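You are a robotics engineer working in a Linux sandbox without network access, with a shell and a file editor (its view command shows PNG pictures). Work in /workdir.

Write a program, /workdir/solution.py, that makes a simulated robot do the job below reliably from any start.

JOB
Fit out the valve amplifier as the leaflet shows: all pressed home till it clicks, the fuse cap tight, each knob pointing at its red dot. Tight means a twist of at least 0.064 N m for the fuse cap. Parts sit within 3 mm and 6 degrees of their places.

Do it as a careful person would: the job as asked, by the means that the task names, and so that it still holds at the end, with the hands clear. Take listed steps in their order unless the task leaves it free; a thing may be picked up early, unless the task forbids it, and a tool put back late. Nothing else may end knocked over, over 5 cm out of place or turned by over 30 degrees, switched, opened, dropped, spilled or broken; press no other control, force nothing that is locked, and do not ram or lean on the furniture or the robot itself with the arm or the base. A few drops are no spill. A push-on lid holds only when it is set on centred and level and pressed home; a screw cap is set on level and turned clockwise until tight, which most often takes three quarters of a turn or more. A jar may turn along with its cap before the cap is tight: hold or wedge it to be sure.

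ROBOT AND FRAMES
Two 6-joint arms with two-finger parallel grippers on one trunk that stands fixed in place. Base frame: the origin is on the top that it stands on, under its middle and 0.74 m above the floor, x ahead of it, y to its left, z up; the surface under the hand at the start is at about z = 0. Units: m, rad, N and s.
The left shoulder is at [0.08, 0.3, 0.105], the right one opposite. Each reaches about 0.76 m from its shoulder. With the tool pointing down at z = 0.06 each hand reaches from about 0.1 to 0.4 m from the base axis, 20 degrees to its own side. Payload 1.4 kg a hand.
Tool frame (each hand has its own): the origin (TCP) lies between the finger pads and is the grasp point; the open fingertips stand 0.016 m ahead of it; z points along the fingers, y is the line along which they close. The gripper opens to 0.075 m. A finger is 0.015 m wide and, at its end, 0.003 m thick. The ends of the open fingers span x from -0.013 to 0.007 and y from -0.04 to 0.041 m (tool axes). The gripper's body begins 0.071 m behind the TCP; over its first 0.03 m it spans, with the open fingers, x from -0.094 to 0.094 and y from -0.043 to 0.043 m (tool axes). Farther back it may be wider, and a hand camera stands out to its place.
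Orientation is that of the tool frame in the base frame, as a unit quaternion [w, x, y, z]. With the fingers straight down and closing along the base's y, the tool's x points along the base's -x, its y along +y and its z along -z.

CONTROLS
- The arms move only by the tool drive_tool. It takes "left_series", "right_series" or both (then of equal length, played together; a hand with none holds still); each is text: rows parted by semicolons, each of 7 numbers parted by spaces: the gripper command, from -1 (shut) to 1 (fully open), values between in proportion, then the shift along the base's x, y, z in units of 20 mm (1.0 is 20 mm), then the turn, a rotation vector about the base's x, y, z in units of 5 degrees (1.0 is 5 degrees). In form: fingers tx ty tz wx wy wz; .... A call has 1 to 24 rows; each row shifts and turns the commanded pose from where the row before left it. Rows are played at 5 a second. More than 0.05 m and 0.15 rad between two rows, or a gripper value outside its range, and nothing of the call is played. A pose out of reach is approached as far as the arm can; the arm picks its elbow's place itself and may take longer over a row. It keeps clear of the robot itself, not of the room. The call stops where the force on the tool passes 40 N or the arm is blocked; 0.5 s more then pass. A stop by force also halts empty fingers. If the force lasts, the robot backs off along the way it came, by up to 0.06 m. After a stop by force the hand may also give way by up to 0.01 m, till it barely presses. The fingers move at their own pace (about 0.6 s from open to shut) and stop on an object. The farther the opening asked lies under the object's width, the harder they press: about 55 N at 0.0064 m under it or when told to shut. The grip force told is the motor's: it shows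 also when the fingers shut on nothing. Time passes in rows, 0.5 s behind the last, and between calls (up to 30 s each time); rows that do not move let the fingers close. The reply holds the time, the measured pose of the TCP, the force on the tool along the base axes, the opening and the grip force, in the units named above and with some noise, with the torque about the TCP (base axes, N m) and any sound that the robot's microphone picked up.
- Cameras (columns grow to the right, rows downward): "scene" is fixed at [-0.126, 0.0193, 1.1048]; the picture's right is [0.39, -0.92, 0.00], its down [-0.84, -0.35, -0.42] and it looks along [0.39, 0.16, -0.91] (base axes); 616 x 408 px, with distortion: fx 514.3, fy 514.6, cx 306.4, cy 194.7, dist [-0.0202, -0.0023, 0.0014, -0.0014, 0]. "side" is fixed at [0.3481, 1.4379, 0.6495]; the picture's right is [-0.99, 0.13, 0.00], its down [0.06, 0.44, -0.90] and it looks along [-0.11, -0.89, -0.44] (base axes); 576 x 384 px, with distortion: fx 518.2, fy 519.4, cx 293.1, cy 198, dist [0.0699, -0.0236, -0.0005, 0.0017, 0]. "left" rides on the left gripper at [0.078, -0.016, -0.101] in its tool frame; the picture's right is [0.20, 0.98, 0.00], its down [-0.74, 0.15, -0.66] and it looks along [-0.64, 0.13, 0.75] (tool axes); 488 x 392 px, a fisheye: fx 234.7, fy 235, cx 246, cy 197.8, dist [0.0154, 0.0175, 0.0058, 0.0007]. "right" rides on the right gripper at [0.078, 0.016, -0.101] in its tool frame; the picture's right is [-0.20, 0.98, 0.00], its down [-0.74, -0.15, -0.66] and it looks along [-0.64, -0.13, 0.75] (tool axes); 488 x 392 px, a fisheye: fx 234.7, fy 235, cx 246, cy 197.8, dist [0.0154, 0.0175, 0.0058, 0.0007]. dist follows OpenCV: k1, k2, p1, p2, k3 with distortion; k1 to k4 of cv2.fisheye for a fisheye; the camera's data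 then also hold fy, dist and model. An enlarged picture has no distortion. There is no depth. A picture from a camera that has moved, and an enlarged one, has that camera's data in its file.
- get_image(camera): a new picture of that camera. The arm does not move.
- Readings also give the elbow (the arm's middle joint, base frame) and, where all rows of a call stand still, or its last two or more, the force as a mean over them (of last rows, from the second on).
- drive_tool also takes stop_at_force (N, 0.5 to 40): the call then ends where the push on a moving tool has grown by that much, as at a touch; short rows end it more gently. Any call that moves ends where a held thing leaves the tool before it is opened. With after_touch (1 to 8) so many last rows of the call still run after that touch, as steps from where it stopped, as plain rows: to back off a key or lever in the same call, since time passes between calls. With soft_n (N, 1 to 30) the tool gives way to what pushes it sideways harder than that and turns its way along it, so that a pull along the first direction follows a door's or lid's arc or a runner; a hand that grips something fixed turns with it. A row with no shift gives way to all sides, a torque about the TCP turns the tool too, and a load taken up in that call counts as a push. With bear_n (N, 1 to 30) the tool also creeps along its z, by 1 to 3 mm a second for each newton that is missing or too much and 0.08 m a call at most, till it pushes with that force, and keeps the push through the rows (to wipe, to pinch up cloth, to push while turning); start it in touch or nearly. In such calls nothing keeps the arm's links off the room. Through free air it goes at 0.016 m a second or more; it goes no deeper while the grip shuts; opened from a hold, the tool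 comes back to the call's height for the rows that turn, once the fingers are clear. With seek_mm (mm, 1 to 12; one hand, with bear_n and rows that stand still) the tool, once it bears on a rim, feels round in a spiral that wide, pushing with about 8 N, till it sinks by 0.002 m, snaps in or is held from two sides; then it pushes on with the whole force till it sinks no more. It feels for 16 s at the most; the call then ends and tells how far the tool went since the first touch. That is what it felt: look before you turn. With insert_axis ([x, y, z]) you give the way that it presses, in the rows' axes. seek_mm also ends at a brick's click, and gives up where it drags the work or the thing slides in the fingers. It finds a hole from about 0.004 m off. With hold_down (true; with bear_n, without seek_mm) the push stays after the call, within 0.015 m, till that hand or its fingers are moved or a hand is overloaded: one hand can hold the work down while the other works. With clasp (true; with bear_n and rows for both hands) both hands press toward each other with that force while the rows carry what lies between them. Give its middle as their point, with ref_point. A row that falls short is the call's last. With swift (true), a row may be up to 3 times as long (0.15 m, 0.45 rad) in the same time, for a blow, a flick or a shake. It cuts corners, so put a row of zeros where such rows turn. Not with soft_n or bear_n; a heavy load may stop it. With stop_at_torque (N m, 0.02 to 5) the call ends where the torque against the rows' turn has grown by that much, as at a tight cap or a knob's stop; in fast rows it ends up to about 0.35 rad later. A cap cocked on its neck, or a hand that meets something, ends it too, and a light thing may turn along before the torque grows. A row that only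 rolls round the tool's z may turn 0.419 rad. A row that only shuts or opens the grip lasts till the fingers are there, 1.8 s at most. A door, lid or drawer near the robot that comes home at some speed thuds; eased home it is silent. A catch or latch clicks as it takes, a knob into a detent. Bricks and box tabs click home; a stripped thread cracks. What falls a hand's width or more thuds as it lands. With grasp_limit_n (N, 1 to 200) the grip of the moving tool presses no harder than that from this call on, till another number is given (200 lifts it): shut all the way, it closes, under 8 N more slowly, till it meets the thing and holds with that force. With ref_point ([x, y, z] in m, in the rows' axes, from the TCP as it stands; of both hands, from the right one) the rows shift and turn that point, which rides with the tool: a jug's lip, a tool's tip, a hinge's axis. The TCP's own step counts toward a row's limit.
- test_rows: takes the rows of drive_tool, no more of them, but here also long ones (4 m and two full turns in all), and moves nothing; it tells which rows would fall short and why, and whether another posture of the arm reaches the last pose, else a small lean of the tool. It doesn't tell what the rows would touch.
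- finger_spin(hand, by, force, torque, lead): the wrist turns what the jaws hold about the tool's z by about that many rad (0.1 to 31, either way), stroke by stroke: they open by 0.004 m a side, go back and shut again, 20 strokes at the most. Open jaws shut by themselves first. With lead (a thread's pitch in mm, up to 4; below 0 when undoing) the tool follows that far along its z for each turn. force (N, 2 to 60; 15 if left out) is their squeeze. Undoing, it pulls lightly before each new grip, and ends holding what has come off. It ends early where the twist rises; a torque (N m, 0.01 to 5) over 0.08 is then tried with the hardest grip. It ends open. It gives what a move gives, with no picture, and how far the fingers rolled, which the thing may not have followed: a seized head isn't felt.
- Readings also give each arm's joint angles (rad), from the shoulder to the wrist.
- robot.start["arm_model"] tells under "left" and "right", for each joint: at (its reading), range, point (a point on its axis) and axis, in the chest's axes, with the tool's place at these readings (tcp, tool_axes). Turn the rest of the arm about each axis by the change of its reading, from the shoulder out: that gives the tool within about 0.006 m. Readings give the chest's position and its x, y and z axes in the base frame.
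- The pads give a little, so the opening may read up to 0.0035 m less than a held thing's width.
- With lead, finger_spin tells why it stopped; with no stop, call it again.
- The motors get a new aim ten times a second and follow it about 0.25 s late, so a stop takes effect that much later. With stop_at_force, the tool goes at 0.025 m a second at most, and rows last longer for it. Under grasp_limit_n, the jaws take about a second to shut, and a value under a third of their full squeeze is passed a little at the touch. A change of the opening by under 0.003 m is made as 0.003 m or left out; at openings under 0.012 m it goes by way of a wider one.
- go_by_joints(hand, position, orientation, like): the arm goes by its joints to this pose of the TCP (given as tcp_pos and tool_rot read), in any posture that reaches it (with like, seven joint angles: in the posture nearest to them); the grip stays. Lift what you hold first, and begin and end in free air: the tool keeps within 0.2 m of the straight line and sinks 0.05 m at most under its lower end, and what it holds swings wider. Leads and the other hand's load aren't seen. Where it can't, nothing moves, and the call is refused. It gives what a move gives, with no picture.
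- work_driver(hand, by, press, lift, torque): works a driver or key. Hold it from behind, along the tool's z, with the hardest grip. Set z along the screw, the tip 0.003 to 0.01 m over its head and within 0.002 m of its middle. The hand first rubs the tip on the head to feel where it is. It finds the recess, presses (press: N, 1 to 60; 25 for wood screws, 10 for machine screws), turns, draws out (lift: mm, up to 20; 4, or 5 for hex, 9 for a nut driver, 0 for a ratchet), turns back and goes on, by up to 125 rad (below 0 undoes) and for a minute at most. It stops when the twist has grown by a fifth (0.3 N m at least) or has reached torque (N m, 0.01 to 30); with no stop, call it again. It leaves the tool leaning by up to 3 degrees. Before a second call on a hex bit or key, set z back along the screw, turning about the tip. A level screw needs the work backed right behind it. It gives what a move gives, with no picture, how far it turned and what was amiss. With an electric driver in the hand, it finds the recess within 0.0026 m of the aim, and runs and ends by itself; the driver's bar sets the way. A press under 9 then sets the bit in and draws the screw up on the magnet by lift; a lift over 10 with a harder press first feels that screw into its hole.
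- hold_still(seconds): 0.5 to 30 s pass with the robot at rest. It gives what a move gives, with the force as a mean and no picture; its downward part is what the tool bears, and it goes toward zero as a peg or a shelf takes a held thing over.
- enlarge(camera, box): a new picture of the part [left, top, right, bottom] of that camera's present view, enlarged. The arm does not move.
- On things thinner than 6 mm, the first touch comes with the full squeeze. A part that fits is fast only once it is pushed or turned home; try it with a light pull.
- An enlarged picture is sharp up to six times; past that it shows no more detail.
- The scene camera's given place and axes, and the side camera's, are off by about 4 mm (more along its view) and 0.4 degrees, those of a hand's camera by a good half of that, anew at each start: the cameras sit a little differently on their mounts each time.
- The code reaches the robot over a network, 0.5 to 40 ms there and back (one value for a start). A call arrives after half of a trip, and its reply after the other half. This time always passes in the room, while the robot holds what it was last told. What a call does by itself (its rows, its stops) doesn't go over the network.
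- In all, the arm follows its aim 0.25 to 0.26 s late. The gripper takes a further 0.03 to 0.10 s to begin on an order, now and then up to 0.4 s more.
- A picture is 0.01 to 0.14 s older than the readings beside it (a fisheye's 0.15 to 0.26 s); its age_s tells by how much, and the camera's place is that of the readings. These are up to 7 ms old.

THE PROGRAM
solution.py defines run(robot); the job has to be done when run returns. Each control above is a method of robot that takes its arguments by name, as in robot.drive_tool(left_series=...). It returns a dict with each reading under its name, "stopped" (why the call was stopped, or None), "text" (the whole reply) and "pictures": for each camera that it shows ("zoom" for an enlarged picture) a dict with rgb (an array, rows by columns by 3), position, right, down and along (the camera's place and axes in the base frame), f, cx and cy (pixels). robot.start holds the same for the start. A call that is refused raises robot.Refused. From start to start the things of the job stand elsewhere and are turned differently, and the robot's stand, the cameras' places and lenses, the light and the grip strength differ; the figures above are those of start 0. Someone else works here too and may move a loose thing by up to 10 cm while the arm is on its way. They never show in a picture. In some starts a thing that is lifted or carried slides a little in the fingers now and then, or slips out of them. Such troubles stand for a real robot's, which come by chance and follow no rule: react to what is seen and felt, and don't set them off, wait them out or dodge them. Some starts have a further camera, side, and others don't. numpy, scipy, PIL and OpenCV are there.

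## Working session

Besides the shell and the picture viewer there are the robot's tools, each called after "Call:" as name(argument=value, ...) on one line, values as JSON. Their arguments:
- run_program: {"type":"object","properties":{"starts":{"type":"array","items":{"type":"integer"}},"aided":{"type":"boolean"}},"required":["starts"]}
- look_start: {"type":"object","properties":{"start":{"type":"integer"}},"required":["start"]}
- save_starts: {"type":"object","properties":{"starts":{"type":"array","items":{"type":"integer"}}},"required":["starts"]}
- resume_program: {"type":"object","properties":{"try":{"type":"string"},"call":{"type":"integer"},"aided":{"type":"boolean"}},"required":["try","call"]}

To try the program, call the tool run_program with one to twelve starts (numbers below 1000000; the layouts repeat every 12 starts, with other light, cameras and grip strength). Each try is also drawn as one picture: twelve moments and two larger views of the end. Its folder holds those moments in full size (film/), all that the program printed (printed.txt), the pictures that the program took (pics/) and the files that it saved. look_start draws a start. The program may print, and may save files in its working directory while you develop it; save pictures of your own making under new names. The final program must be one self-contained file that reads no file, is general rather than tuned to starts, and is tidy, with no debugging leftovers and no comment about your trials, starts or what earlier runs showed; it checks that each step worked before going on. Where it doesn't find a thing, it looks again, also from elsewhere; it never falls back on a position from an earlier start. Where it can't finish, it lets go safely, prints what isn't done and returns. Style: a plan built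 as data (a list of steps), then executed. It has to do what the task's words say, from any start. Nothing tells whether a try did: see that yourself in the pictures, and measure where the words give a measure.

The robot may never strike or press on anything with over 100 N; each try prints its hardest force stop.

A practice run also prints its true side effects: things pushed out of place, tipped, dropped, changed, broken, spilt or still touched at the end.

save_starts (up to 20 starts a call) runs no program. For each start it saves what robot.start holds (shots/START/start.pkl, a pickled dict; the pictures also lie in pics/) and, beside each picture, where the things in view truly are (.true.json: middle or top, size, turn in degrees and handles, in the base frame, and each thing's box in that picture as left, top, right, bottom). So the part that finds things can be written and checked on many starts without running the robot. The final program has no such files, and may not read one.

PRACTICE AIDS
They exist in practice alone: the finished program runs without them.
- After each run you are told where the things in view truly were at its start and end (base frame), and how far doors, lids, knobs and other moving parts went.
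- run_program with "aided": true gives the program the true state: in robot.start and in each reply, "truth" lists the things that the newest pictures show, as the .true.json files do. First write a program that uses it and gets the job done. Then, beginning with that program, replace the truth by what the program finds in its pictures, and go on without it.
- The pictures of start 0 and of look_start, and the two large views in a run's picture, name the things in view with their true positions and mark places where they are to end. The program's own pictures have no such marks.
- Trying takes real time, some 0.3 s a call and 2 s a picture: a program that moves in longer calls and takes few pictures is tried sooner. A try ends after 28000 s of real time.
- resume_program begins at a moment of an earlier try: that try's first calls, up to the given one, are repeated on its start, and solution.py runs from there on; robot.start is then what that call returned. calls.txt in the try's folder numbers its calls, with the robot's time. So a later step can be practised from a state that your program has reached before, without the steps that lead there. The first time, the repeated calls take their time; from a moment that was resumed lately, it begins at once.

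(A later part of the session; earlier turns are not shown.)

```bash
cd /workdir; cat src/h2_handle.py
```

```text
# ---------------------------------------------------------------- handling parts

# Where a part is to go. It first meets something at the height entry above there, and has to find
# its way in at the height catch, unless it is within lead of the axis. It may take about this force,
# and it slides the last bit of the way (spare) by itself.
Place = namedtuple("Place", "parent pose entry catch lead force spare cost", defaults=(0.0,) * 6)
Grasps = namedtuple("Grasps", "holds span play cost")
Way = namedtuple("Way", "cost arm part grasp place setting span play", defaults=(None,) * 7)
PLAY = 0.014
APPROACH = 0.06
LIGHT = 2.0
HARDEST_GRIP = 200
IN_HAND = spread_of((1.2, 0.3, 1.2), (0.4, 2, 0.4))
SLID = spread_of((5, 0.3, 5), (0.4, 8, 0.4))
SPINS = frame(turn(2, YAWS))[:, None]


def stands(pose):
    return tilt_of(pose) < 30 * DEG


def top_holds(part_kind):
    return SPINS @ frame(pointing(0, np.arange(-30, 31, 10) * DEG), (0, 0, part_kind.hold))


def tips_at(point, R):
    """Tool poses with these axes whose fingertips' lower corners are level with a point and astride it."""
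    corners = np.c_[-5.5 * np.tanh(6 * R[:, 2, 0]), np.zeros(len(R)), np.full(len(R), 16)] * MM
    return frame(R, point - np.einsum("nij,nj->ni", R, corners))


def low_holds(part_kind, pose, levels, heading, leans, spare=0.0):
    """Holds at these levels of a fallen part, with the fingertips well below its axis yet clear of the ground."""
    R = pointing(heading + np.arctan2(pose[1, 2], pose[0, 2]) + np.array([[0], [np.pi]]), leans * DEG).reshape(-1, 3, 3)
    lowest = skin(part_kind, pose)[:, 2].min()
    ground = LEVELS[LEVELS < lowest + 0.006].max(initial=lowest) + min(3 * MM, 0.4 * part_kind.radius) + spare
    holds = inv(pose) @ np.concatenate([tips_at(np.r_[point[:2], max(point[2] - 0.012, ground)], R)
                                        for point in apply(pose, np.outer(levels, UP))])
    ends = [((end * UP - holds[:, :3, 3]) * holds[:, :3, 2]).sum(1) for end in (part_kind.low, part_kind.high)]
    return holds[np.min(ends, 0) > -0.05]


def grasps(part_kind, pose):
    """The sets of the tool's poses on a part that are worth trying. Within a column they differ by a spin about its axis."""
    if stands(pose):
        return [Grasps(top_holds(part_kind), part_kind.width, PLAY, 0), Grasps(top_holds(part_kind), part_kind.width, PLAY / 2, 6)]
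    span, leans, lying = 2 * part_kind.radius, np.arange(-55, 56, 5), tilt_of(pose) < 150 * DEG
    holds = (SPINS[:1] if lying else SPINS) @ low_holds(part_kind, pose, part_kind.waists, 0, leans)
    found = [Grasps(holds, span, PLAY, 0), Grasps(holds, span, PLAY / 2, 4)]
    if lying and part_kind is not FUSE:
        rolled = low_holds(part_kind, pose, part_kind.waists, 0, leans, (span + PLAY / 2) / 2 * np.sin(YAWS[1]))
        found.append(Grasps(SPINS[[1, -1]] @ rolled, span, PLAY / 2, 5))
    if abs(pose[2, 2]) < 0.25 and part_kind.low == 0:
        endwise = low_holds(part_kind, pose, [part_kind.high / 2], np.pi / 2, leans[1::2])
        found.append(Grasps(endwise[None], part_kind.high, min(PLAY, OPEN - part_kind.high), 2))
    return found


def clear_top(part_kind, pose, hold):
    """How far the hand must rise from a hold for the fingertips to stand well above the part."""
    return 0.028 + skin(part_kind, pose)[:, 2].max() - (pose @ hold)[..., 2, 3]


def centred(part_kind, pose):
    """A held part's pose, squared up and midway between the fingers."""
    axis, centre = pose[:3, 2], (pose @ middle(part_kind))[:3, 3]
    square = unit(axis * ((0, 1, 0) if abs(axis[1]) > 0.7 else (1, 0, 1)))
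    return frame(swing(axis, square) @ pose[:3, :3], centre * (1, 0, 1)) @ inv(middle(part_kind))


def keyed(part, place):
    return part.kind is KNOB and place.parent is not TABLE


class Handler(Scout):
    """The robot as it picks parts up and sets them down."""

    def takings(self, arm, part, solids):
        """The sets of grasps by which an arm may take a part, each grasp with its cost."""
        if part.parent is arm:
            yield Grasps(inv(part.pose)[None, None], part.span, PLAY, np.zeros((1, 1)))
        elif part.parent not in self.arms:
            pose = self.bench.pose_of(part)
            for holds, span, play, extra in grasps(part.kind, pose):
                tools, top = (pose @ holds).reshape(-1, 4, 4), clear_top(part.kind, pose, holds).ravel()
                cost = rate(arm, tools, (0, top / 2, top), span + play, solids, self.bench.landmarks(part.parent))
                cost += extra + 3 * np.arccos(-tools[:, 2, 2].clip(-1, 1)) ** 2
                yield Grasps(holds, span, play, cost.reshape(holds.shape[:2]))

    def best_way(self, parts, places):
        """The best arm, part, grasp, place and setting-down there; None if there is none."""
        bench, best = self.bench, Way(np.inf)
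        for arm, part in itertools.product(self.arms, parts):
            solids = bench.obstacles(arm, [part])
            for (holds, span, play, taking), place in itertools.product(self.takings(arm, part, solids), places):
                goal, fixed = bench.pose_of(place), keyed(part, place)
                settings = holds if fixed else SPINS @ holds[0]
                cost = place.cost + np.broadcast_to(taking if fixed else taking.min(0), settings.shape[:2])
                cost[(cost >= best.cost) | (abs((goal @ settings)[..., 2, 1]) > 0.14)] = np.inf
                worth = np.isfinite(cost)
                if worth.any():
                    top = np.maximum(place.entry + 0.015, clear_top(part.kind, goal, settings[worth]))
                    cost[worth] += rate(arm, goal @ settings[worth], (place.spare, place.entry, top), span + PLAY, solids,
                                        None if place.parent is TABLE else bench.landmarks(place.parent), place.force)
                j, k = np.unravel_index(np.argmin(cost), cost.shape)
                if cost[j, k] < best.cost:
                    grasp = holds[j if fixed else np.argmin(taking[:, k]), k]
                    best = Way(cost[j, k], arm, part, grasp, place, settings[j, k], span, play)
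        return best if best.arm else None

    def choose(self, parts, places):
        """The best way that the controller allows, if a few tries find one."""
        for _ in range(10):
            way = self.best_way(parts, places)
            if way is None:
                return None
            arm = way.arm
            ends = [(self.bench.pose_of(way.place) @ way.setting, way.place.force)]
            ends += [(self.bench.pose_of(way.part) @ way.grasp, 0)] * (way.part.parent is not arm)
            barred = [q for q, force in ((arm.posture_for(tool), force) for tool, force in ends)
                      if not arm.allows(pushing(q, force))]
            if not barred:
                break
            arm.shunned += barred
        return way

    def approach(self, arm, tool):
        """Goes to about APPROACH above a tool pose, from where the hand can see whether the way down is free."""
        self.park(but=arm)
        postures = [arm.posture_for(above(tool, share * APPROACH)) for share in (1.0, 0.7, 0.4, 0.0)]
        posture = next((q for q in postures if slack(q) > -0.12), None)
        if posture is None:
            raise Failure("a pose is out of reach")
        self.travel(arm, posture.clip(LOWEST + 0.04, HIGHEST - 0.04))

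    def pictures(self, arm, part):
        """A wide picture and a close one of a part."""
        arm.wait()
        wide = arm.camera.wide()
        return [wide, arm.camera.close_up(wide, skin(part.kind, inv(arm.eye) @ self.bench.pose_of(part)))]

    def confirm(self, arm, body, pictures, but=()):
        if body is TABLE:
            self.bench.take_bearings(arm, pictures[0])
        elif not self.bench.sight(arm, body, pictures, but):
            self.doubts.append(body)
            raise Failure(f"the {body.name} is not where it was")

    def see_loose(self, arm, part):
        """Finds the part that is about to be taken."""
        bench, pictures = self.bench, self.pictures(arm, part)
        if part.parent in STANDS:
            self.confirm(arm, part.parent, pictures, [part])
            bench.single_out(part, bench.pose_of(part), (1.5 * MM, 1.5 * MM, 2 * DEG, 0, 0, 0))
        else:
            bench.take_bearings(arm, pictures[0])
            self.belief.loosen(self.belief.index[part.parent.name][:3], (0.5 * MM, 0.5 * MM, DEG))
        if part.kind is KNOB and stands(bench.pose_of(part)):
            turned = pointer_turn(pictures[1], inv(arm.eye) @ bench.pose_of(part))
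            self.belief.mean[self.belief.index[part.parent.name][2]] += turned * (abs(turned) > 15 * DEG)
        if not bench.sight(arm, part.parent, pictures[::-1]):
            bench.lose(part)
            self.doubts.append(min(STANDS, key=lambda body: norm(bench.pose(body)[:3, 3] - part.pose[:3, 3])))
            raise Failure(f"the {part.kind.name} is not where it was")

    def take(self, way, places):
        def tool(height):
            return above(bench.pose_of(part) @ way.grasp, height)

        arm, part, bench = way.arm, way.part, self.bench
        arm.opening = way.span + way.play
        self.approach(arm, tool(clear_top(part.kind, bench.pose_of(part), way.grasp)))
        self.see_loose(arm, part)
        way = self.choose([part], places)
        if way is None or way.arm is not arm:
            return
        arm.opening, part.span, top = way.span + way.play, way.span, clear_top(part.kind, bench.pose_of(part), way.grasp)
        self.travel(arm, arm.posture_for(tool(top + 0.004)))
        for height in (top - 0.008, 0.002, -0.0015 * (part.kind is FUSE and not stands(bench.pose_of(part)))):
            self.see_loose(arm, part)
            if arm.reach(tool(height)) > 0.003:
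                raise Failure(f"the hand does not get to the {part.kind.name}")
        arm.set_opening(0, grasp_limit_n=HARDEST_GRIP)
        arm.wait(2)
        bench.move(part, arm, centred(part.kind, inv(arm.tool) @ bench.pose_of(part)))
        if not self.check_grip(arm) or arm.width > max(part.span, 2 * part.kind.radius) + 0.002:
            bench.lose(part)
            arm.set_opening(part.span + PLAY)
            raise Failure(f"the fingers missed the {part.kind.name}")
        part.times_taken, part.times_found = part.times_taken + 1, 0
        arm.rise(0.015, pace=0.005)
        arm.rise(max(top - 0.015, 0.02))

    def check_grip(self, arm):
        """Tells whether the arm still has its part; if not, the part is lost and may have upset others."""
        part = self.bench.parts_on(arm)[0]
        if arm.width < min(part.kind.width, part.span) - 0.0045:
            self.bench.lose(part)
            self.doubts += [body for body in (BOARD, BLOCK) if self.bench.parts_on(body)
                            and norm(self.bench.pose(body)[:3, 3] - part.pose[:3, 3]) < 0.3]
        return part.parent is arm

    def watch(self, way):
        """Finds the place and the held part in one view. Only a clearly better fit shows that the part has slid."""
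        arm, part = way.arm, way.part
        pictures = self.pictures(arm, part)
        if not self.check_grip(arm):
            raise Failure(f"the {part.kind.name} slipped out")
        self.confirm(arm, way.place.parent, pictures)
        prior, covers = centred(part.kind, part.pose), self.bench.covers(arm.eye, arm, [part, *self.bench.bodies])
        seen, carry, fits = inv(arm.mount) @ prior, carry_spread(inv(prior)), []
        for spread, start, handicap in ((IN_HAND, seen, 0), (IN_HAND, None, 0.12), (SLID, None, 0.2)):
            spread = carry @ spread @ carry.T + spread_of((0, 0, 0), (0, 0, 4))
            fit = fit_shape(pictures[::-1], part.kind.shape, seen, spread, covers, start)
            fits.append((fit.share - handicap, fit))
        _, fit = max(fits, key=lambda pair: pair[0])
        if fit.share > 0.25:
            part.pose = arm.mount @ fit.pose

    def aim(self, way, height, turned=0.0):
        """The tool pose that has the held part on its place's axis at this height."""
        goal, part = above(self.bench.pose_of(way.place), height) @ flat(0, 0, turned), way.part
        if keyed(part, way.place):
            return goal @ inv(part.pose)
        R = (goal @ way.setting)[:3, :3]
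        R = swing(R @ part.pose[:3, 2], goal[:3, 2]) @ R
        return frame(R, goal[:3, 3] - R @ part.pose[:3, 3])

    def offset(self, way):
        """How far the part's foot is from its place."""
        return self.bench.pose_of(way.part)[:3, 3] - self.bench.pose_of(way.place)[:3, 3]

    def bring(self, part, places):
        """Carries a held part to just above the best of the places and gives the way chosen."""
        for first in (True, False):
            way = self.choose([part], places)
            if way is None:
                raise Failure(f"the {part.kind.name} can't be set down as it is held")
            if first:
                self.approach(way.arm, self.aim(way, way.place.entry + 0.015))
            else:
                self.travel(way.arm, way.arm.posture_for(self.aim(way, way.place.entry + 0.015)))
            self.watch(way)
        way.arm.reach(self.aim(way, way.place.entry + 0.005))
        self.watch(way)
        if way.place.catch < way.place.entry:
            way.arm.reach(self.aim(way, way.place.entry + 0.002))
            way.arm.slide(self.aim(way, way.place.catch + 0.006), pace=0.004)
            self.watch(way)
        if self.offset(way)[2] > way.place.catch + 0.012 or way.arm.reach(self.aim(way, way.place.catch + 0.003)) > 0.005:
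            raise Failure(f"the {part.kind.name} catches on something")
        return way

    def push(self, way, force, trim=0.0, stir=0.0):
        """Aims the held part at its place's axis, as deep as it is now, and pushes it down with this force.

        A share (trim) of what it is off is made up for good; stir is the radius of a spiral that closes on the axis.
        Gives how far it sank.
        """
        off = self.offset(way)
        tool = self.aim(way, off[2])
        spiral = [shift(*(stir * k / 20 * np.array([np.cos(k), np.sin(k), 0]))) @ tool for k in range(20, 0, -1)]
        way.arm.lean((spiral if stir else []) + [tool], force, -trim * off * (1, 1, 0))
        return off[2] - self.offset(way)[2]

    def sink(self, way):
        """Lets the held part down until it bears lightly on something."""
        rests = 0
        while rests < 2 and self.offset(way)[2] > -0.006:
            sunk = self.push(way, LIGHT + 0.5 * rests, trim=0.5 * (rests == 0))
            rests = 0 if sunk > 0.7 * MM else rests + 1

    def gives(self, way, force):
        """Whether a part that is held up near its place's axis goes in under a firmer push, and so isn't on the rim."""
        for firmer in range(4, force + 1, 2):
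            self.push(way, firmer)
        given = self.offset(way)[2] < way.place.catch - 1.2 * MM
        self.push(way, force / 2)
        return given

    def enter(self, way):
        """Lets the held part down onto its place and feels round, pressing lightly, until it is in."""
        place = way.place
        for count, stir in enumerate((0, 3, 4, 4, 5, 5, 6, 3, 4, 5, 6)):
            if stir and count % 2 == 0:
                self.watch(way)
            if stir:
                self.push(way, LIGHT, trim=0.7, stir=stir * MM)
            self.sink(way)
            aside, sunk = norm(self.offset(way)[:2]), self.offset(way)[2] < place.catch - 1.7 * MM
            if sunk and aside > 0.005 and place.catch:
                break
            if sunk or not place.catch or aside < place.lead and (not place.force or self.gives(way, 12 + count)):
                return
        raise Failure(f"the {way.part.kind.name} does not go in")

    def release(self, way):
        """Takes the load off the part, lets go of it and lifts the hand clear. On the table it may roll or rock."""
        arm, part, place = way.arm, way.part, way.place
        arm.relax()
        arm.set_opening(part.span + PLAY)
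        arm.wait()
        self.bench.move(part, None if place.parent is TABLE else place.parent, place.pose)
        arm.rise(clear_top(part.kind, self.bench.pose_of(part), way.setting) + 0.03 * (place.parent is TABLE))

    def homes(self, part):
        """The free places in the stock where a part can stand."""
        places = []
        for other, body, *spot in STOCK:
            if other.low == part.kind.low and (other is FUSE) == (part.kind is FUSE):
                depth, pose = -part.kind.low - spot[2] * MM, shift(*np.array(spot) * MM)
                points = skin(part.kind, self.bench.pose(body) @ pose)
                if self.bench.gap(np.maximum(points, (-np.inf, -np.inf, (TRAY + 3) * MM)), [part]).min() > 0:
                    yaws = YAWS[::6] if part.kind is KNOB else [0]
                    places += [Place(body, pose @ flat(0, 0, yaw), depth, depth, lead=MM, spare=depth / 4) for yaw in yaws]
        return places

    def onward(self, part, places, next_places):
        """Those of the places from which a part can go on to one of the next places, each with the cost of that."""
        parent, pose, found = part.parent, part.pose, []
        for place in places:
            part.parent, part.pose = place.parent, place.pose
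            way = self.best_way([part], next_places)
            found += [place._replace(cost=place.cost + way.cost)] if way else []
        part.parent, part.pose = parent, pose
        return sorted(found, key=lambda place: place.cost)

    def stopovers(self, part, goal):
        """Places where a part can stand on its way to a goal. A fallen one with a flat foot rights itself from a tilt."""
        if stands(self.bench.pose_of(part)) or part.kind.low or part.kind is FUSE:
            return self.onward(part, self.homes(part), [goal])
        return self.beds(part, 0.4 * np.arctan(2 * part.kind.radius / part.kind.high))

    def bare_spots(self, part):
        """Spots of the table that are clear of all known things, and how cluttered each looks."""
        spots = np.array(list(itertools.product(np.arange(0.05, 0.46, 0.035), np.arange(-0.7, 0.71, 0.035), [0])))
        rings = np.concatenate([radius * turn(2, YAWS[::2])[:, 0] for radius in (0.02, 0.05, 0.08)])
        room = (0.015 + length(part.kind) / 2) * np.r_[turn(2, YAWS[::2])[:, 0], [(0, 0, 0)]] + 0.01 * UP
        spots = spots[self.bench.gap(spots[:, None] + room, [part]).min(1) > 0.005]
        tones = self.memory.sample(self.memory.project(apply(inv(self.memory.pose), spots[:, None] + rings)))
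        return spots, (norm((tones - np.median(tones, (0, 1))) * (0.5, 1, 1)) > 0.33).mean(1)

    def beds(self, part, tilt=None):
        """Places on the table for a part at this tilt, or else lying, where the hand has room to come at it aslant."""
        start, headings = self.bench.pose_of(part)[:3, 3], YAWS[::2]
        if tilt is None:
            tilt = (105 if tilt_of(self.bench.pose_of(part)) > 135 * DEG else 90) * DEG
        arm = min(self.arms, key=lambda arm: norm(start - arm.base) * (part.parent is not arm))
        spots, clutter = self.bare_spots(part)
        tools = frame(pointing(headings[:, None] + (0, np.pi), np.array([35, -35]) * DEG), spots[:, None, None] + 0.025 * UP)
        costs = rate(arm, tools.reshape(-1, 4, 4), (0, 0.05), part.kind.width + PLAY, self.bench.obstacles(arm, [part]))
        costs = costs.reshape(tools.shape[:3]).min(2).T + 5 * norm(spots - start) + 15 * clutter
        places = [Place(TABLE, flat(*spots[k, :2], heading + np.pi * (tilt > 1)) @ tipped(part.kind, tilt), cost=cost[k] / 2)
                  for heading, cost in zip(headings, costs) for k in np.argsort(cost)[:3] if cost[k] < np.inf]
        return sorted(places, key=lambda place: place.cost)

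    def strokes(self, arm, part, way):
        """The strokes by which an arm's shut fingertips may push a part along a direction, as (cost, tool, length)."""
        bench, pose, radius = self.bench, self.bench.pose_of(part), part.kind.radius
        centre, points, others = (pose @ middle(part.kind))[:3, 3], skin(part.kind, pose), bench.obstacles(arm, [part])
        lengths = list(itertools.takewhile(lambda far: bench.room(part.kind, shift(*far * way) @ pose, [part]) > 0.7 * radius,
                                           np.arange(1, 11) * 0.015))
        behind = np.r_[centre[:2], max(points[:, 2].min() + 0.004, centre[2] - 0.008)] + (((points - centre) @ way).min() - 0.012) * way
        R = pointing(YAWS[:, None], np.arange(-30, 31, 15) * DEG).reshape(-1, 3, 3)
        tools = np.concatenate([tips_at(behind + side * np.cross(UP, way), R) for side in (0, -0.5 * radius, 0.5 * radius)])
        costs = rate(arm, tools, (0, 0.02, 0.05), 0, bench.obstacles(arm)) if lengths else [np.inf]
        for far in lengths:
            good = np.flatnonzero(np.isfinite(costs))
            if len(good):
                costs[good] = np.maximum(costs[good], rate(arm, shift(*(far + 0.008) * way) @ tools[good], (0, 0.03), 0, others))
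                yield costs.min() + 15 * far, tools[np.argmin(costs)], far

    def sweep(self, part):
        """Pushes a part that the fingers can't get round to where they can."""
        def tool(height):
            return above(bench.pose_of(part) @ hold, height)

        bench, best = self.bench, (np.inf,)
        start, pose = part.pose, bench.pose_of(part)
        for way, arm in itertools.product((bench.pose(CHASSIS)[:3, :3] @ turn(2, YAWS))[:, :, 0], self.arms):
            for cost, first, far in self.strokes(arm, part, way):
                if cost < best[0]:
                    part.pose = start @ inv(pose) @ shift(*far * way) @ pose
                    cost += min(found.cost.min(initial=np.inf) for taker in self.arms
                                for found in self.takings(taker, part, bench.obstacles(taker, [part])))
                    part.pose = start
                    best = min(best, (cost, arm, inv(pose) @ first, (far + 0.008) * way), key=lambda option: option[0])
        if not np.isfinite(best[0]):
            raise Missing(f"the {part.kind.name} can't be reached")
        _, arm, hold, stroke = best
        arm.opening = 0
        self.approach(arm, tool(0.04))
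        for height in (0.06, 0.03):
            arm.wait()
            bench.take_bearings(arm, arm.camera.wide())
            arm.reach(tool(height))
        arm.slide(tool(0), pace=0.004)
        arm.slide(shift(*stroke) @ tool(0), pace=0.004)
        bench.move(part, None, shift(*stroke) @ bench.pose_of(part))
        part.times_found = 0
        arm.rise(0.08)
```

```bash
cd /workdir; cat src/i_work.py
```

```text
# ---------------------------------------------------------------- the job

STRONGEST_PUSH = 37
TIGHT = 0.064
RUNNING_GRIP = 35
STROKE = np.arange(16) * 5 * DEG
AWKWARD = 7
CLEAR_HEIGHT = 0.23
PATIENCE = 4000


class Fitter(Handler):
    """The robot as it fits the amplifier out."""

    def __init__(self, robot):
        super().__init__(robot)
        self.tries_left, self.planned, self.mishaps, self.stuck = 0, [], Counter(), False

    def press(self, way):
        """Pushes a part in, harder and harder, until it clicks."""
        if way.part.kind is KNOB:
            for _ in range(2):
                self.watch(way)
                self.push(way, LIGHT)
        force = LIGHT
        while not way.arm.clicked and force < STRONGEST_PUSH:
            force = min(force + 2, STRONGEST_PUSH)
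            try:
                self.push(way, force)
            except Failure:
                break
        self.push(way, force / 2)
        if not way.arm.clicked:
            raise Failure(f"the {way.part.kind.name} does not click home")

    def drop_in(self, way):
        """Eases a part that slides in freely as far down as the fingers let it go."""
        for force, stir in ((4, 0), (4, 3), (4, 3), (7, 0), (10, 0), (5, 0)):
            self.push(way, force, stir=stir * MM * (self.offset(way)[2] > 0.003))
        if self.offset(way)[2] > way.place.spare + 0.003:
            raise Failure(f"the {way.part.kind.name} does not go down")

    def start_thread(self, way):
        """Gives the cap as much of a first stroke as the hand has room for."""
        self.push(way, 4)
        if self.offset(way)[2] > 0.002:
            raise Failure("the fuse cap does not go onto its neck")
        tools = np.array([self.aim(way, 0, -angle) for angle in STROKE])
        cost = rate(way.arm, tools, (0, 0.03), way.part.kind.width + PLAY, self.bench.obstacles(way.arm))
        room = np.argmin(np.r_[cost < cost[0] + 4, False])
        if room:
            way.arm.lean(tools[:room], LIGHT)

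    def wrench(self, place):
        """The best arm and hold for turning the cap through whole strokes."""
        cap, options = next(part for part in self.bench.parts if part.kind is CAP), []
        holds = top_holds(CAP)
        for arm in self.arms:
            cost = rate(arm, self.bench.pose_of(place) @ holds.reshape(-1, 4, 4), (0, 0.03), CAP.width + PLAY,
                        self.bench.obstacles(arm, [cap]), self.bench.landmarks(CHASSIS), 3).reshape(holds.shape[:2])
            cost = np.max([np.roll(cost, k, 0) for k in range(round(STROKE[-1] / YAWS[1]) + 1)], 0)
            cost += 20 * np.arccos(-holds[..., 2, 2].clip(-1, 1)) ** 2
            hold = holds[np.unravel_index(np.argmin(cost), cost.shape)]
            options.append(Way(cost.min(), arm, cap, hold, place, hold))
        way = min(options, key=lambda option: option.cost)
        if not np.isfinite(way.cost):
            raise Failure("there is no room to turn the fuse cap")
        return way

    def tighten(self, step):
        """Turns the cap clockwise, stroke by stroke, until it stops, and then draws it tight."""
        def tool(angle=0.0):
            return self.bench.pose_of(step.place) @ flat(0, 0, -angle) @ way.grasp

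        def go_to(height):
            self.confirm(arm, CHASSIS, [arm.camera.wide()])
            if arm.reach(above(tool(), height), tries=3) > 0.004:
                raise Failure("the hand does not get to the fuse cap")

        def take_hold(force):
            arm.reach(tool(), tries=2)
            go_to(0)
            arm.set_opening(0, grasp_limit_n=force)
            arm.wait(3)
            if arm.width < CAP.width - 0.006:
                self.bench.lose(way.part)
            if abs(arm.width - CAP.width) > 0.004:
                raise Failure("the fingers missed the fuse cap")

        def twist_through(angles, force=LIGHT):
            arm.lean([tool(angle) for angle in angles], force)
            return arm.mean_torque(6)

        def let_go():
            arm.relax()
            arm.set_opening(CAP.width + PLAY)

        way = self.wrench(step.place)
        arm, top = way.arm, clear_top(CAP, step.place.pose, way.grasp) + 0.005
        arm.opening = CAP.width + PLAY
        self.approach(arm, above(tool(), top))
        arm.wait()
        self.confirm(arm, CHASSIS, [arm.camera.wide()])
        self.travel(arm, arm.posture_for(above(tool(), top)))
        for height in (top - 0.008, 0):
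            arm.wait()
            go_to(height)
        idle = twist_through(STROKE, 0)
        for _ in range(24):
            take_hold(RUNNING_GRIP)
            stopped = twist_through(STROKE) > idle + 0.06
            let_go()
            if stopped:
                take_hold(HARDEST_GRIP)
                tight = any(twist_through([angle]) > idle + TIGHT + 0.04 for angle in np.arange(1, 9) * DEG)
                let_go()
                if tight:
                    way.part.pose = step.place.pose
                    way.part.steps_done.append(step.label)
                    return arm.rise(top)
        raise Failure("the fuse cap does not get tight")

    def inspect(self, way):
        """Checks that the part sits at its place, now that the hand has let go."""
        arm, part = way.arm, way.part
        pictures = self.pictures(arm, part)
        self.confirm(arm, CHASSIS, pictures, [part])
        there, miss = self.bench.gauge(arm, part, pictures)
        if not there:
            self.bench.lose(part)
            raise Failure(f"the {part.kind.name} is not at its place")
        if norm(miss[:3]) > 2.8 * MM or norm(miss[3:6 if part.kind is KNOB else 5]) > 4.5 * DEG:
            part.pose = part.pose @ nudge(miss)
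            raise Failure(f"the {part.kind.name} does not sit right")

    def fit(self, part, step):
        way = self.bring(part, [step.place])
        way.arm.clicked = False
        self.enter(way)
        step.finish(self, way)
        self.release(way)
        self.inspect(way)
        part.steps_done.append(step.label)

    def put_down(self, part, goal=None):
        """Sets a held part down as planned, or else handy for its goal, or else wherever it can be."""
        for find_places in (lambda: self.planned, lambda: self.stopovers(part, goal) if goal else [],
                            lambda: self.homes(part), lambda: self.beds(part), lambda: self.beds(part, 0)):
            places = find_places()
            if self.best_way([part], places):
                break
        way = self.bring(part, places)
        self.enter(way)
        self.release(way)

    def fetch(self, parts, goal):
        """Takes the handiest part: for fitting it if that can be done well, else for setting it down handier."""
        standing = [part for part in parts if stands(self.bench.pose_of(part))]
        parts = [part for part in parts if part.times_taken][:1] or standing or parts[:1]
        upright = parts[0] in standing
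        places = [goal] if upright else self.stopovers(parts[0], goal)
        way = self.choose(parts, places)
        for part in parts:
            if way is None or way.cost > AWKWARD * (1 + part.times_taken + (not upright)):
                others = self.stopovers(part, goal) if upright else self.onward(part, self.beds(part), places)
                other = self.choose([part], others)
                if other and (way is None or other.cost < way.cost):
                    way, places = other, others
        if way is None:
            return self.sweep(parts[0])
        self.tries_left, self.planned = (2, []) if way.place is goal else (0, places)
        self.take(way, places)

    def install(self, step):
        """Makes the next move toward fitting one more part."""
        held = [part for part in self.bench.parts if part.parent in self.arms]
        if held and self.tries_left:
            self.tries_left -= 1
            self.fit(held[0], step)
        elif held:
            self.put_down(held[0], step.place)
        elif self.bench.parts_on(None):
            self.hunt(self.bench.parts_on(None)[0])
        else:
            self.fetch([part for part in self.bench.parts if part.kind is step.kind and not part.steps_done], step.place)

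    def back_off(self):
        """After a mishap, takes the load off each hand and lifts it clear, with whatever it still holds."""
        for arm in self.arms:
            low = arm.tool[2, 3] < CLEAR_HEIGHT - 0.01
            if low:
                arm.shunned.append(arm.q)
            if low or self.bench.parts_on(arm):
                arm.relax()
                if not (self.bench.parts_on(arm) and self.check_grip(arm)):
                    arm.set_opening(max(arm.opening, arm.width + PLAY * (arm.opening == 0)))
            if low:
                arm.rise(min(0.07, CLEAR_HEIGHT - arm.tool[2, 3]), pace=0.005)

    def is_next(self, step):
        return self.remaining()[:1] == [step]

    def remaining(self):
        """The steps of the plan that aren't done or have come undone."""
        return [step for step in PLAN if not any(step.label in part.steps_done for part in self.bench.parts)]

    def carry_out(self, step):
        """Works at a step, through mishaps, for as long as it is the next one. Tells whether the work can go on."""
        deadline, self.memory = self.clock() + PATIENCE, self.memory if self.bench.parts_on(None) else None
        for arm in self.arms:
            arm.shunned.clear()
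        while self.is_next(step):
            if self.mishaps[step.label] >= 15 or self.clock() > deadline:
                return False
            try:
                if self.stuck:
                    self.stuck = False
                    self.back_off()
                self.memory = self.memory or self.overview()
                if self.doubts:
                    self.look_over(self.doubts[0])
                    del self.doubts[0]
                else:
                    step.action(self, step)
            except (Failure, self.robot.Refused) as trouble:
                print(f"{step.label}: {trouble}")
                self.mishaps[step.label] += 5 if isinstance(trouble, Missing) else 1
                self.stuck = True
        return True

    def let_go(self, part):
        """Lowers a held part as far as there is room under it and lets go of it there."""
        arm = part.parent
        tools = above(arm.tool, -np.arange(0, 0.4, 0.003))
        postures = arm.posture_for(tools)
        free = np.minimum(clearances(arm, postures, self.outline(arm), self.bench.obstacles(arm)).min(1), slack(postures)) > 0
        arm.slide(tools[np.argmin(np.r_[free[1:], False])], pace=0.005)
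        arm.set_opening(arm.width + PLAY)
        self.bench.lose(part)
        arm.rise(0.1)

    def withdraw(self):
        """Lifts the hands clear, puts down whatever is still held and takes both arms out of the way."""
        for get_rid in (self.put_down, self.put_down, self.let_go, self.let_go):
            try:
                self.back_off()
                for part in [part for part in self.bench.parts if part.parent in self.arms]:
                    get_rid(part)
                return self.park()
            except (Failure, self.robot.Refused) as trouble:
                print(trouble)


def seat(spot, level, entry, catch=None, lead=0.0, force=30, spare=0.0):
    """A place on the chassis, given in mm."""
    pose = shift(*np.array([*spot, level]) * MM)
    return Place(CHASSIS, pose, entry * MM, (catch or entry) * MM, lead * MM, force, spare * MM)


Step = namedtuple("Step", "label kind place finish action", defaults=(Fitter.install,))
PLAN = [
    Step("rectifier valve", RECTIFIER, seat(OCTAL_SOCKETS[2], 11.05, 10, lead=0.8), Fitter.press),
    Step("middle output valve", OUTPUT, seat(OCTAL_SOCKETS[1], 11.05, 10, lead=0.8), Fitter.press),
    Step("left output valve", OUTPUT, seat(OCTAL_SOCKETS[0], 11.05, 10, lead=0.8), Fitter.press),
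    Step("inner preamp valve", PREAMP, seat(NOVAL_SOCKETS[1], 11.34, 7, lead=0.8), Fitter.press),
    Step("outer preamp valve", PREAMP, seat(NOVAL_SOCKETS[0], 11.34, 7, lead=0.8), Fitter.press),
    Step("inner shield", SHIELD, seat(NOVAL_SOCKETS[1], 1.7, 60, catch=9.6), Fitter.press),
    Step("outer shield", SHIELD, seat(NOVAL_SOCKETS[0], 1.7, 60, catch=9.6), Fitter.press),
    Step("fuse", FUSE, seat(FUSE_HOLDER, 2.2, 18.2, force=6, spare=7), Fitter.drop_in),
    Step("fuse cap", CAP, seat(FUSE_HOLDER, 18, 16.5, catch=2.4, force=3), Fitter.start_thread),
    Step("tightening the fuse cap", CAP, seat(FUSE_HOLDER, 13.5, 0), None, Fitter.tighten),
    Step("pilot lens", LENS, seat(LAMP, 2.65, 8.4), Fitter.press),
    Step("left knob", KNOB, seat(SHAFTS[0], 2.64, 11), Fitter.press),
    Step("middle knob", KNOB, seat(SHAFTS[1], 2.64, 11), Fitter.press),
    Step("right knob", KNOB, seat(SHAFTS[2], 2.64, 11), Fitter.press),
]


def run(robot):
    fitter = Fitter(robot)
    try:
        fitter.survey()
        while fitter.remaining() and fitter.carry_out(fitter.remaining()[0]):
            pass
    except (Failure, robot.Refused) as trouble:
        print(trouble)
    fitter.withdraw()
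    undone = ", ".join(step.label for step in fitter.remaining())
    print(f"Not done: {undone}" if undone else "The amplifier is fitted out.")
```

```bash
cd /workdir; grep -nE "^[a-z][a-z ]+: |stopped|thud|Traceback" runs/031_start130/printed.txt | head -50; cat dev/hooks.py; ls runs/031_start130 | head -20
```

```text
86:   !112 drive_tool ['heard: thud']
88:rectifier valve: the held thing left the tool (harness)
157:rectifier valve: the valve block is not where it was
171:rectifier valve: the valve block is not where it was
297:middle output valve: the held thing left the tool (harness)
387:left output valve: the output valve is not where it was
430:left output valve: the held thing left the tool (harness)
602:   !893 drive_tool ['heard: thud']
604:inner preamp valve: the held thing left the tool (harness)
800:   !1199 drive_tool ['heard: thud']
802:outer preamp valve: the held thing left the tool (harness)
998:inner shield: the held thing left the tool (harness)
1181:fuse: the held thing left the tool (harness)
1222:fuse: the fuse can't be set down as it is held
1226:fuse: the fuse can't be set down as it is held
1230:fuse: the fuse can't be set down as it is held
1234:fuse: the fuse can't be set down as it is held
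1238:fuse: the fuse can't be set down as it is held
1242:fuse: the fuse can't be set down as it is held
1246:fuse: the fuse can't be set down as it is held
1250:fuse: the fuse can't be set down as it is held
1254:fuse: the fuse can't be set down as it is held
1258:fuse: the fuse can't be set down as it is held
1262:fuse: the fuse can't be set down as it is held
1266:fuse: the fuse can't be set down as it is held
1270:fuse: the fuse can't be set down as it is held
1274:fuse: the fuse can't be set down as it is held

# ======== dev hooks
import pickle, time, os, sys, traceback
np.set_printoptions(precision=2,suppress=True,linewidth=200)
LOG=[]; VERB=True; KEEP=True; T0=time.process_time()
class Spy:
    def __init__(s,robot): s._r=robot; s.start=robot.start; s.Refused=robot.Refused; s.n=0; s.t=0; s.last_truth=[]; s.last=None; s.fmax=0
    def __getattr__(s,name):
        f=getattr(s._r,name)
        def call(**k):
            r=f(**k); s.n+=1; s.t=r.get('time',s.t)
            if name=='drive_tool': s.last=r
            if r.get('truth') and name=='get_image': s.last_truth=r['truth']
            ex=[] if name=='test_rows' else [l for l in r['text'].split('\n') if not l.startswith(('left_','right_','chest','time','left joints','right joints','Picture','picture','stops so far'))]
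            if (ex and name not in('get_image','enlarge')) or r.get('stopped'): print(f'   !{s.n}',name,[e[:170] for e in ex])
            return r
        return call
def tw(T): d=twist(T); return f'{(d[:3]/MM).round(1)} {(d[3:]/DEG).round(1)}'
_fit=fit_shape
def fit_shape(pictures,shape,prior,spread,covers=(),start=None):
    t=time.time(); f=_fit(pictures,shape,prior,spread,covers,start)
    who=sys._getframe(1).f_code.co_name
    if who in ('search','cross_check'): return f
    if KEEP:
        for p in pictures:
            if not hasattr(p,'small'): p.small={**{k:v for k,v in p.data.items() if k!='rgb'},'jpg':cv2.imencode('.jpg',p.rgb,[cv2.IMWRITE_JPEG_QUALITY,95,cv2.IMWRITE_JPEG_SAMPLING_FACTOR,cv2.IMWRITE_JPEG_SAMPLING_FACTOR_444])[1]}
        LOG.append(dict(who=who,pics=[p.small for p in pictures],prior=prior,spread=spread,fit=tuple(f),n=SPY.n,shape={k:(v.astype(np.float32) if k=='creases' else v) for k,v in shape.__dict__.items()},covers=[({**c.__dict__,'creases':None,'walls':None,'shows':None},p,m) for c,p,m in covers],truth=SPY.last_truth))
    else: LOG.append(0)
    body=sys._getframe(1).f_locals.get('body'); part=sys._getframe(1).f_locals.get('part')
    if VERB: print(f'       fit#{len(LOG)-1} {who} {body.name if body else part.kind.name if part else ""} @{SPY.n} share {f.share:.2f} n {f.count} step {tw(inv(prior)@f.pose)}')
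    return f
def save_log():
    if KEEP: pickle.dump(LOG,open('log.pkl','wb'))
def brief(a):
    if isinstance(a,Way): return f'[{a.arm.side} {a.part.kind.name} cost {a.cost:.1f} lean {180-tilt_of(a.grasp)/DEG:.0f} play {(a.play or 0)/MM:.0f}{" endwise" if abs(a.grasp[2,1])>0.7 else ""} on {a.place.parent.name}'+(f' {(a.place.pose[:2,3]/MM).round(0)} t{tilt_of(a.place.pose)/DEG:.0f}' if a.place.parent is TABLE else '')+']'
    if isinstance(a,Part): return a.kind.name
    if isinstance(a,(Body,Kind)): return a.name
    if isinstance(a,Step): return a.label
    if isinstance(a,Arm): return a.side
    if isinstance(a,Guess): return f'score {a.score:.2f}'+(f' at {(a.pose[:3,3]/MM).round(0)} axis {a.pose[:3,2]}' if a.pose is not None else '')
    if isinstance(a,Find): return f'like {a.likeness:.2f} {a.view.camera.name}'+(f' at {((a.view.eye@a.pose)[:3,3]/MM).round(0)} axis {(a.view.eye@a.pose)[:3,2]}' if a.pose is not None else '')
    if isinstance(a,(float,int,bool,np.floating)): return f'{a:.4g}'
    if isinstance(a,tuple) and len(a)==2 and np.ndim(a[0])==0 and np.size(a[1])==6: return f'{int(a[0])} {(a[1][:3]/MM).round(1)} {(a[1][3:]/DEG).round(1)}'
    if isinstance(a,np.ndarray) and a.size<=6: return str(a)
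    return '' if a is None else '.'
def trace(cls,name,depth,before=True,after=None):
    f=getattr(cls,name)
    def g(self,*a,**k):
        head=' '*depth+f'{name}({", ".join(x for x in map(brief,a) if x!=".")}{" "+str({x:brief(y) for x,y in k.items()}) if k else ""})'
        if before: print(head,f'@{SPY.n} t {SPY.t:.0f} cpu {time.process_time()-T0:.0f}')
        r=f(self,*a,**k)
        if after: print(head,'->',after(self,r,*a,**k))
        return r
    g.__name__=name; setattr(cls,name,g)
def rel(job,way):
    P=inv(job.bench.pose_of(way.place))@job.bench.pose_of(way.part)
    return f"{(job.offset(way)/MM).round(1)} tilt {(P[:2,2]/DEG).round(1)} yaw {yaw_of(P)/DEG:.1f}"
def truth_at(job,way):
    T=SPY.last_truth; c=[t for t in T if 'chassis' in t['name']]; out=''
    if c and way.place.parent is CHASSIS:
        C=flat(*c[0]['centre'][:2],c[0]['yaw']*DEG,DECK*MM)@way.place.pose
        for t in T:
            if way.part.kind.name.split()[-1 if way.part.kind in (KNOB,SHIELD,CAP,LENS) else 0] in t['name'] and 'size' in t:
                p=apply(inv(C),t['centre'])/MM
                if norm(p[:2])<20: out+=f" TRUE {p[:2].round(1)} z {t['foot_top_z'][0]/MM-C[2,3]/MM-way.part.kind.low/MM:.0f} tilt {t['tilt']} yaw {wrap(t['yaw']*DEG-yaw_of(C))/DEG:.0f}"
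    return out
res=lambda s,r,*a,**k: brief(r)
for n in ('carry_out',): trace(Fitter,n,0)
for n in ('look_over','fit','put_down','take','back_off','locate','sweep'): trace(Fitter,n,1)
for n in ('search','choose','vantage','examine'): trace(Fitter,n,4,False,res)
def true_near(job,part):
    p=job.bench.pose_of(part); c=(p@middle(part.kind))[:3,3]; key=part.kind.name.split()[0 if part.kind.low else -1]
    T=[t for t in SPY.last_truth if key in t['name'] and 'size' in t]
    out=f'{(c/MM).round(1)} tilt {tilt_of(p)/DEG:.0f}'
    if T:
        t=min(T,key=lambda t:norm(t['centre']-c)); out+=f" TRUE off {((t['centre']-c)/MM).round(1)} tilt {t['tilt']}"
    return out
trace(Fitter,'hunt',1,True,lambda s,r,part: true_near(s,part))
trace(Fitter,'see_loose',3,False,lambda s,r,arm,part: true_near(s,part)+f' tips {(apply(arm.tool,(0,0,0.016))/MM).round(1)}')
trace(Bench,'gauge',4,False,res)
trace(Arm,'mean_torque',4,False,res)
trace(Bench,'lose',4)
trace(Fitter,'watch',3,False,lambda s,r,way: rel(s,way)+f' inhand {tw(way.grasp@way.part.pose)} w {way.arm.width/MM:.1f}'+truth_at(s,way))
trace(Fitter,'inspect',3,False,lambda s,r,way: truth_at(s,way))
trace(Fitter,'wrench',1,False,res)
_allows=Arm.allows
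def allows(self,q):
    r=_allows(self,q)
    if not r: print('barred',self.side,q,round(self_gap(self.base,q)/MM))
    return r
Arm.allows=allows
_push=Fitter.push
def push(self,way,force,trim=0.0,stir=0.0):
    r=_push(self,way,force,trim,stir); s=way.arm.side
    print(f'     push {force:g}{" stir %g"%(stir/MM) if stir else ""} @{SPY.n} {rel(self,way)} F {SPY.last.get(s+"_mean force",SPY.last[s+"_contact_force"])}')
    return r
Fitter.push=push
_run=run
def guarded(f):
    def run(robot):
        global SPY
        SPY=Spy(robot)
        try: f(SPY)
        except Exception: print(traceback.format_exc())
        finally: save_log()
        print('END calls',SPY.n,'t',SPY.t,'cpu',round(time.process_time()-T0)); print('.'*2300)
    return run
run=guarded(_run)
_clock=Fitter.clock
Fitter.clock=lambda self: _clock(self)+1e6*(time.process_time()-T0>2200)
_reach=Arm.reach; _slide=Arm.slide; MISSES=[]
def slide(self,tool,pace=0.012):
    _slide(self,tool,pace); MISSES.append((self.tool[:3,3]-tool[:3,3])/MM)
def reach(self,tool,*a,**k):
    MISSES.clear(); r=_reach(self,tool,*a,**k)
    if r>2*MM or len(MISSES)>4: print('      reach',self.side,f'@{SPY.n}',*[m.round(1) for m in MISSES])
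    return r
Arm.slide=slide; Arm.reach=reach
calls.txt
film
film.png
log.pkl
pics
printed.txt
solution.py
```

```bash
cd /workdir; grep -nE "^[a-z][a-z ]+: |stopped|thud|Traceback" runs/031_start127/printed.txt | cut -c1-260 | head -50
```

```text
85:rectifier valve: the held thing left the tool (harness)
181:   !243 drive_tool ['heard: thud']
183:middle output valve: the held thing left the tool (harness)
363:left output valve: the held thing left the tool (harness)
498:   !697 drive_tool ['heard: thud']
500:inner preamp valve: the held thing left the tool (harness)
572:   !811 drive_tool ['the left forearm leant on something, up to 12 N', 'stopped in row 2 (left hand): the arm was blocked (forearm on something outside); the commanded pose is now the measured one']
573:inner preamp valve: the left arm was stopped: stopped in row 2 (left hand): the arm was blocked (forearm on something outside); the commanded pose is now the measured one
733:   !1032 drive_tool ['heard: thud']
735:outer preamp valve: the held thing left the tool (harness)
838:inner shield: the held thing left the tool (harness)
990:outer shield: the held thing left the tool (harness)
1105:fuse: the held thing left the tool (harness)
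1196:fuse cap: the held thing left the tool (harness)
1316:   !2123 drive_tool ['stopped in row 1 (left hand): the held thing left the tool; the commanded pose is now the measured one']
1317:tightening the fuse cap: the left arm was stopped: stopped in row 1 (left hand): the held thing left the tool; the commanded pose is now the measured one
1348:   !2221 drive_tool ['heard: thud']
1350:pilot lens: the held thing left the tool (harness)
1372:pilot lens: the pilot lens can't be reached
1377:pilot lens: the pilot lens can't be reached
1382:pilot lens: the pilot lens can't be reached
```

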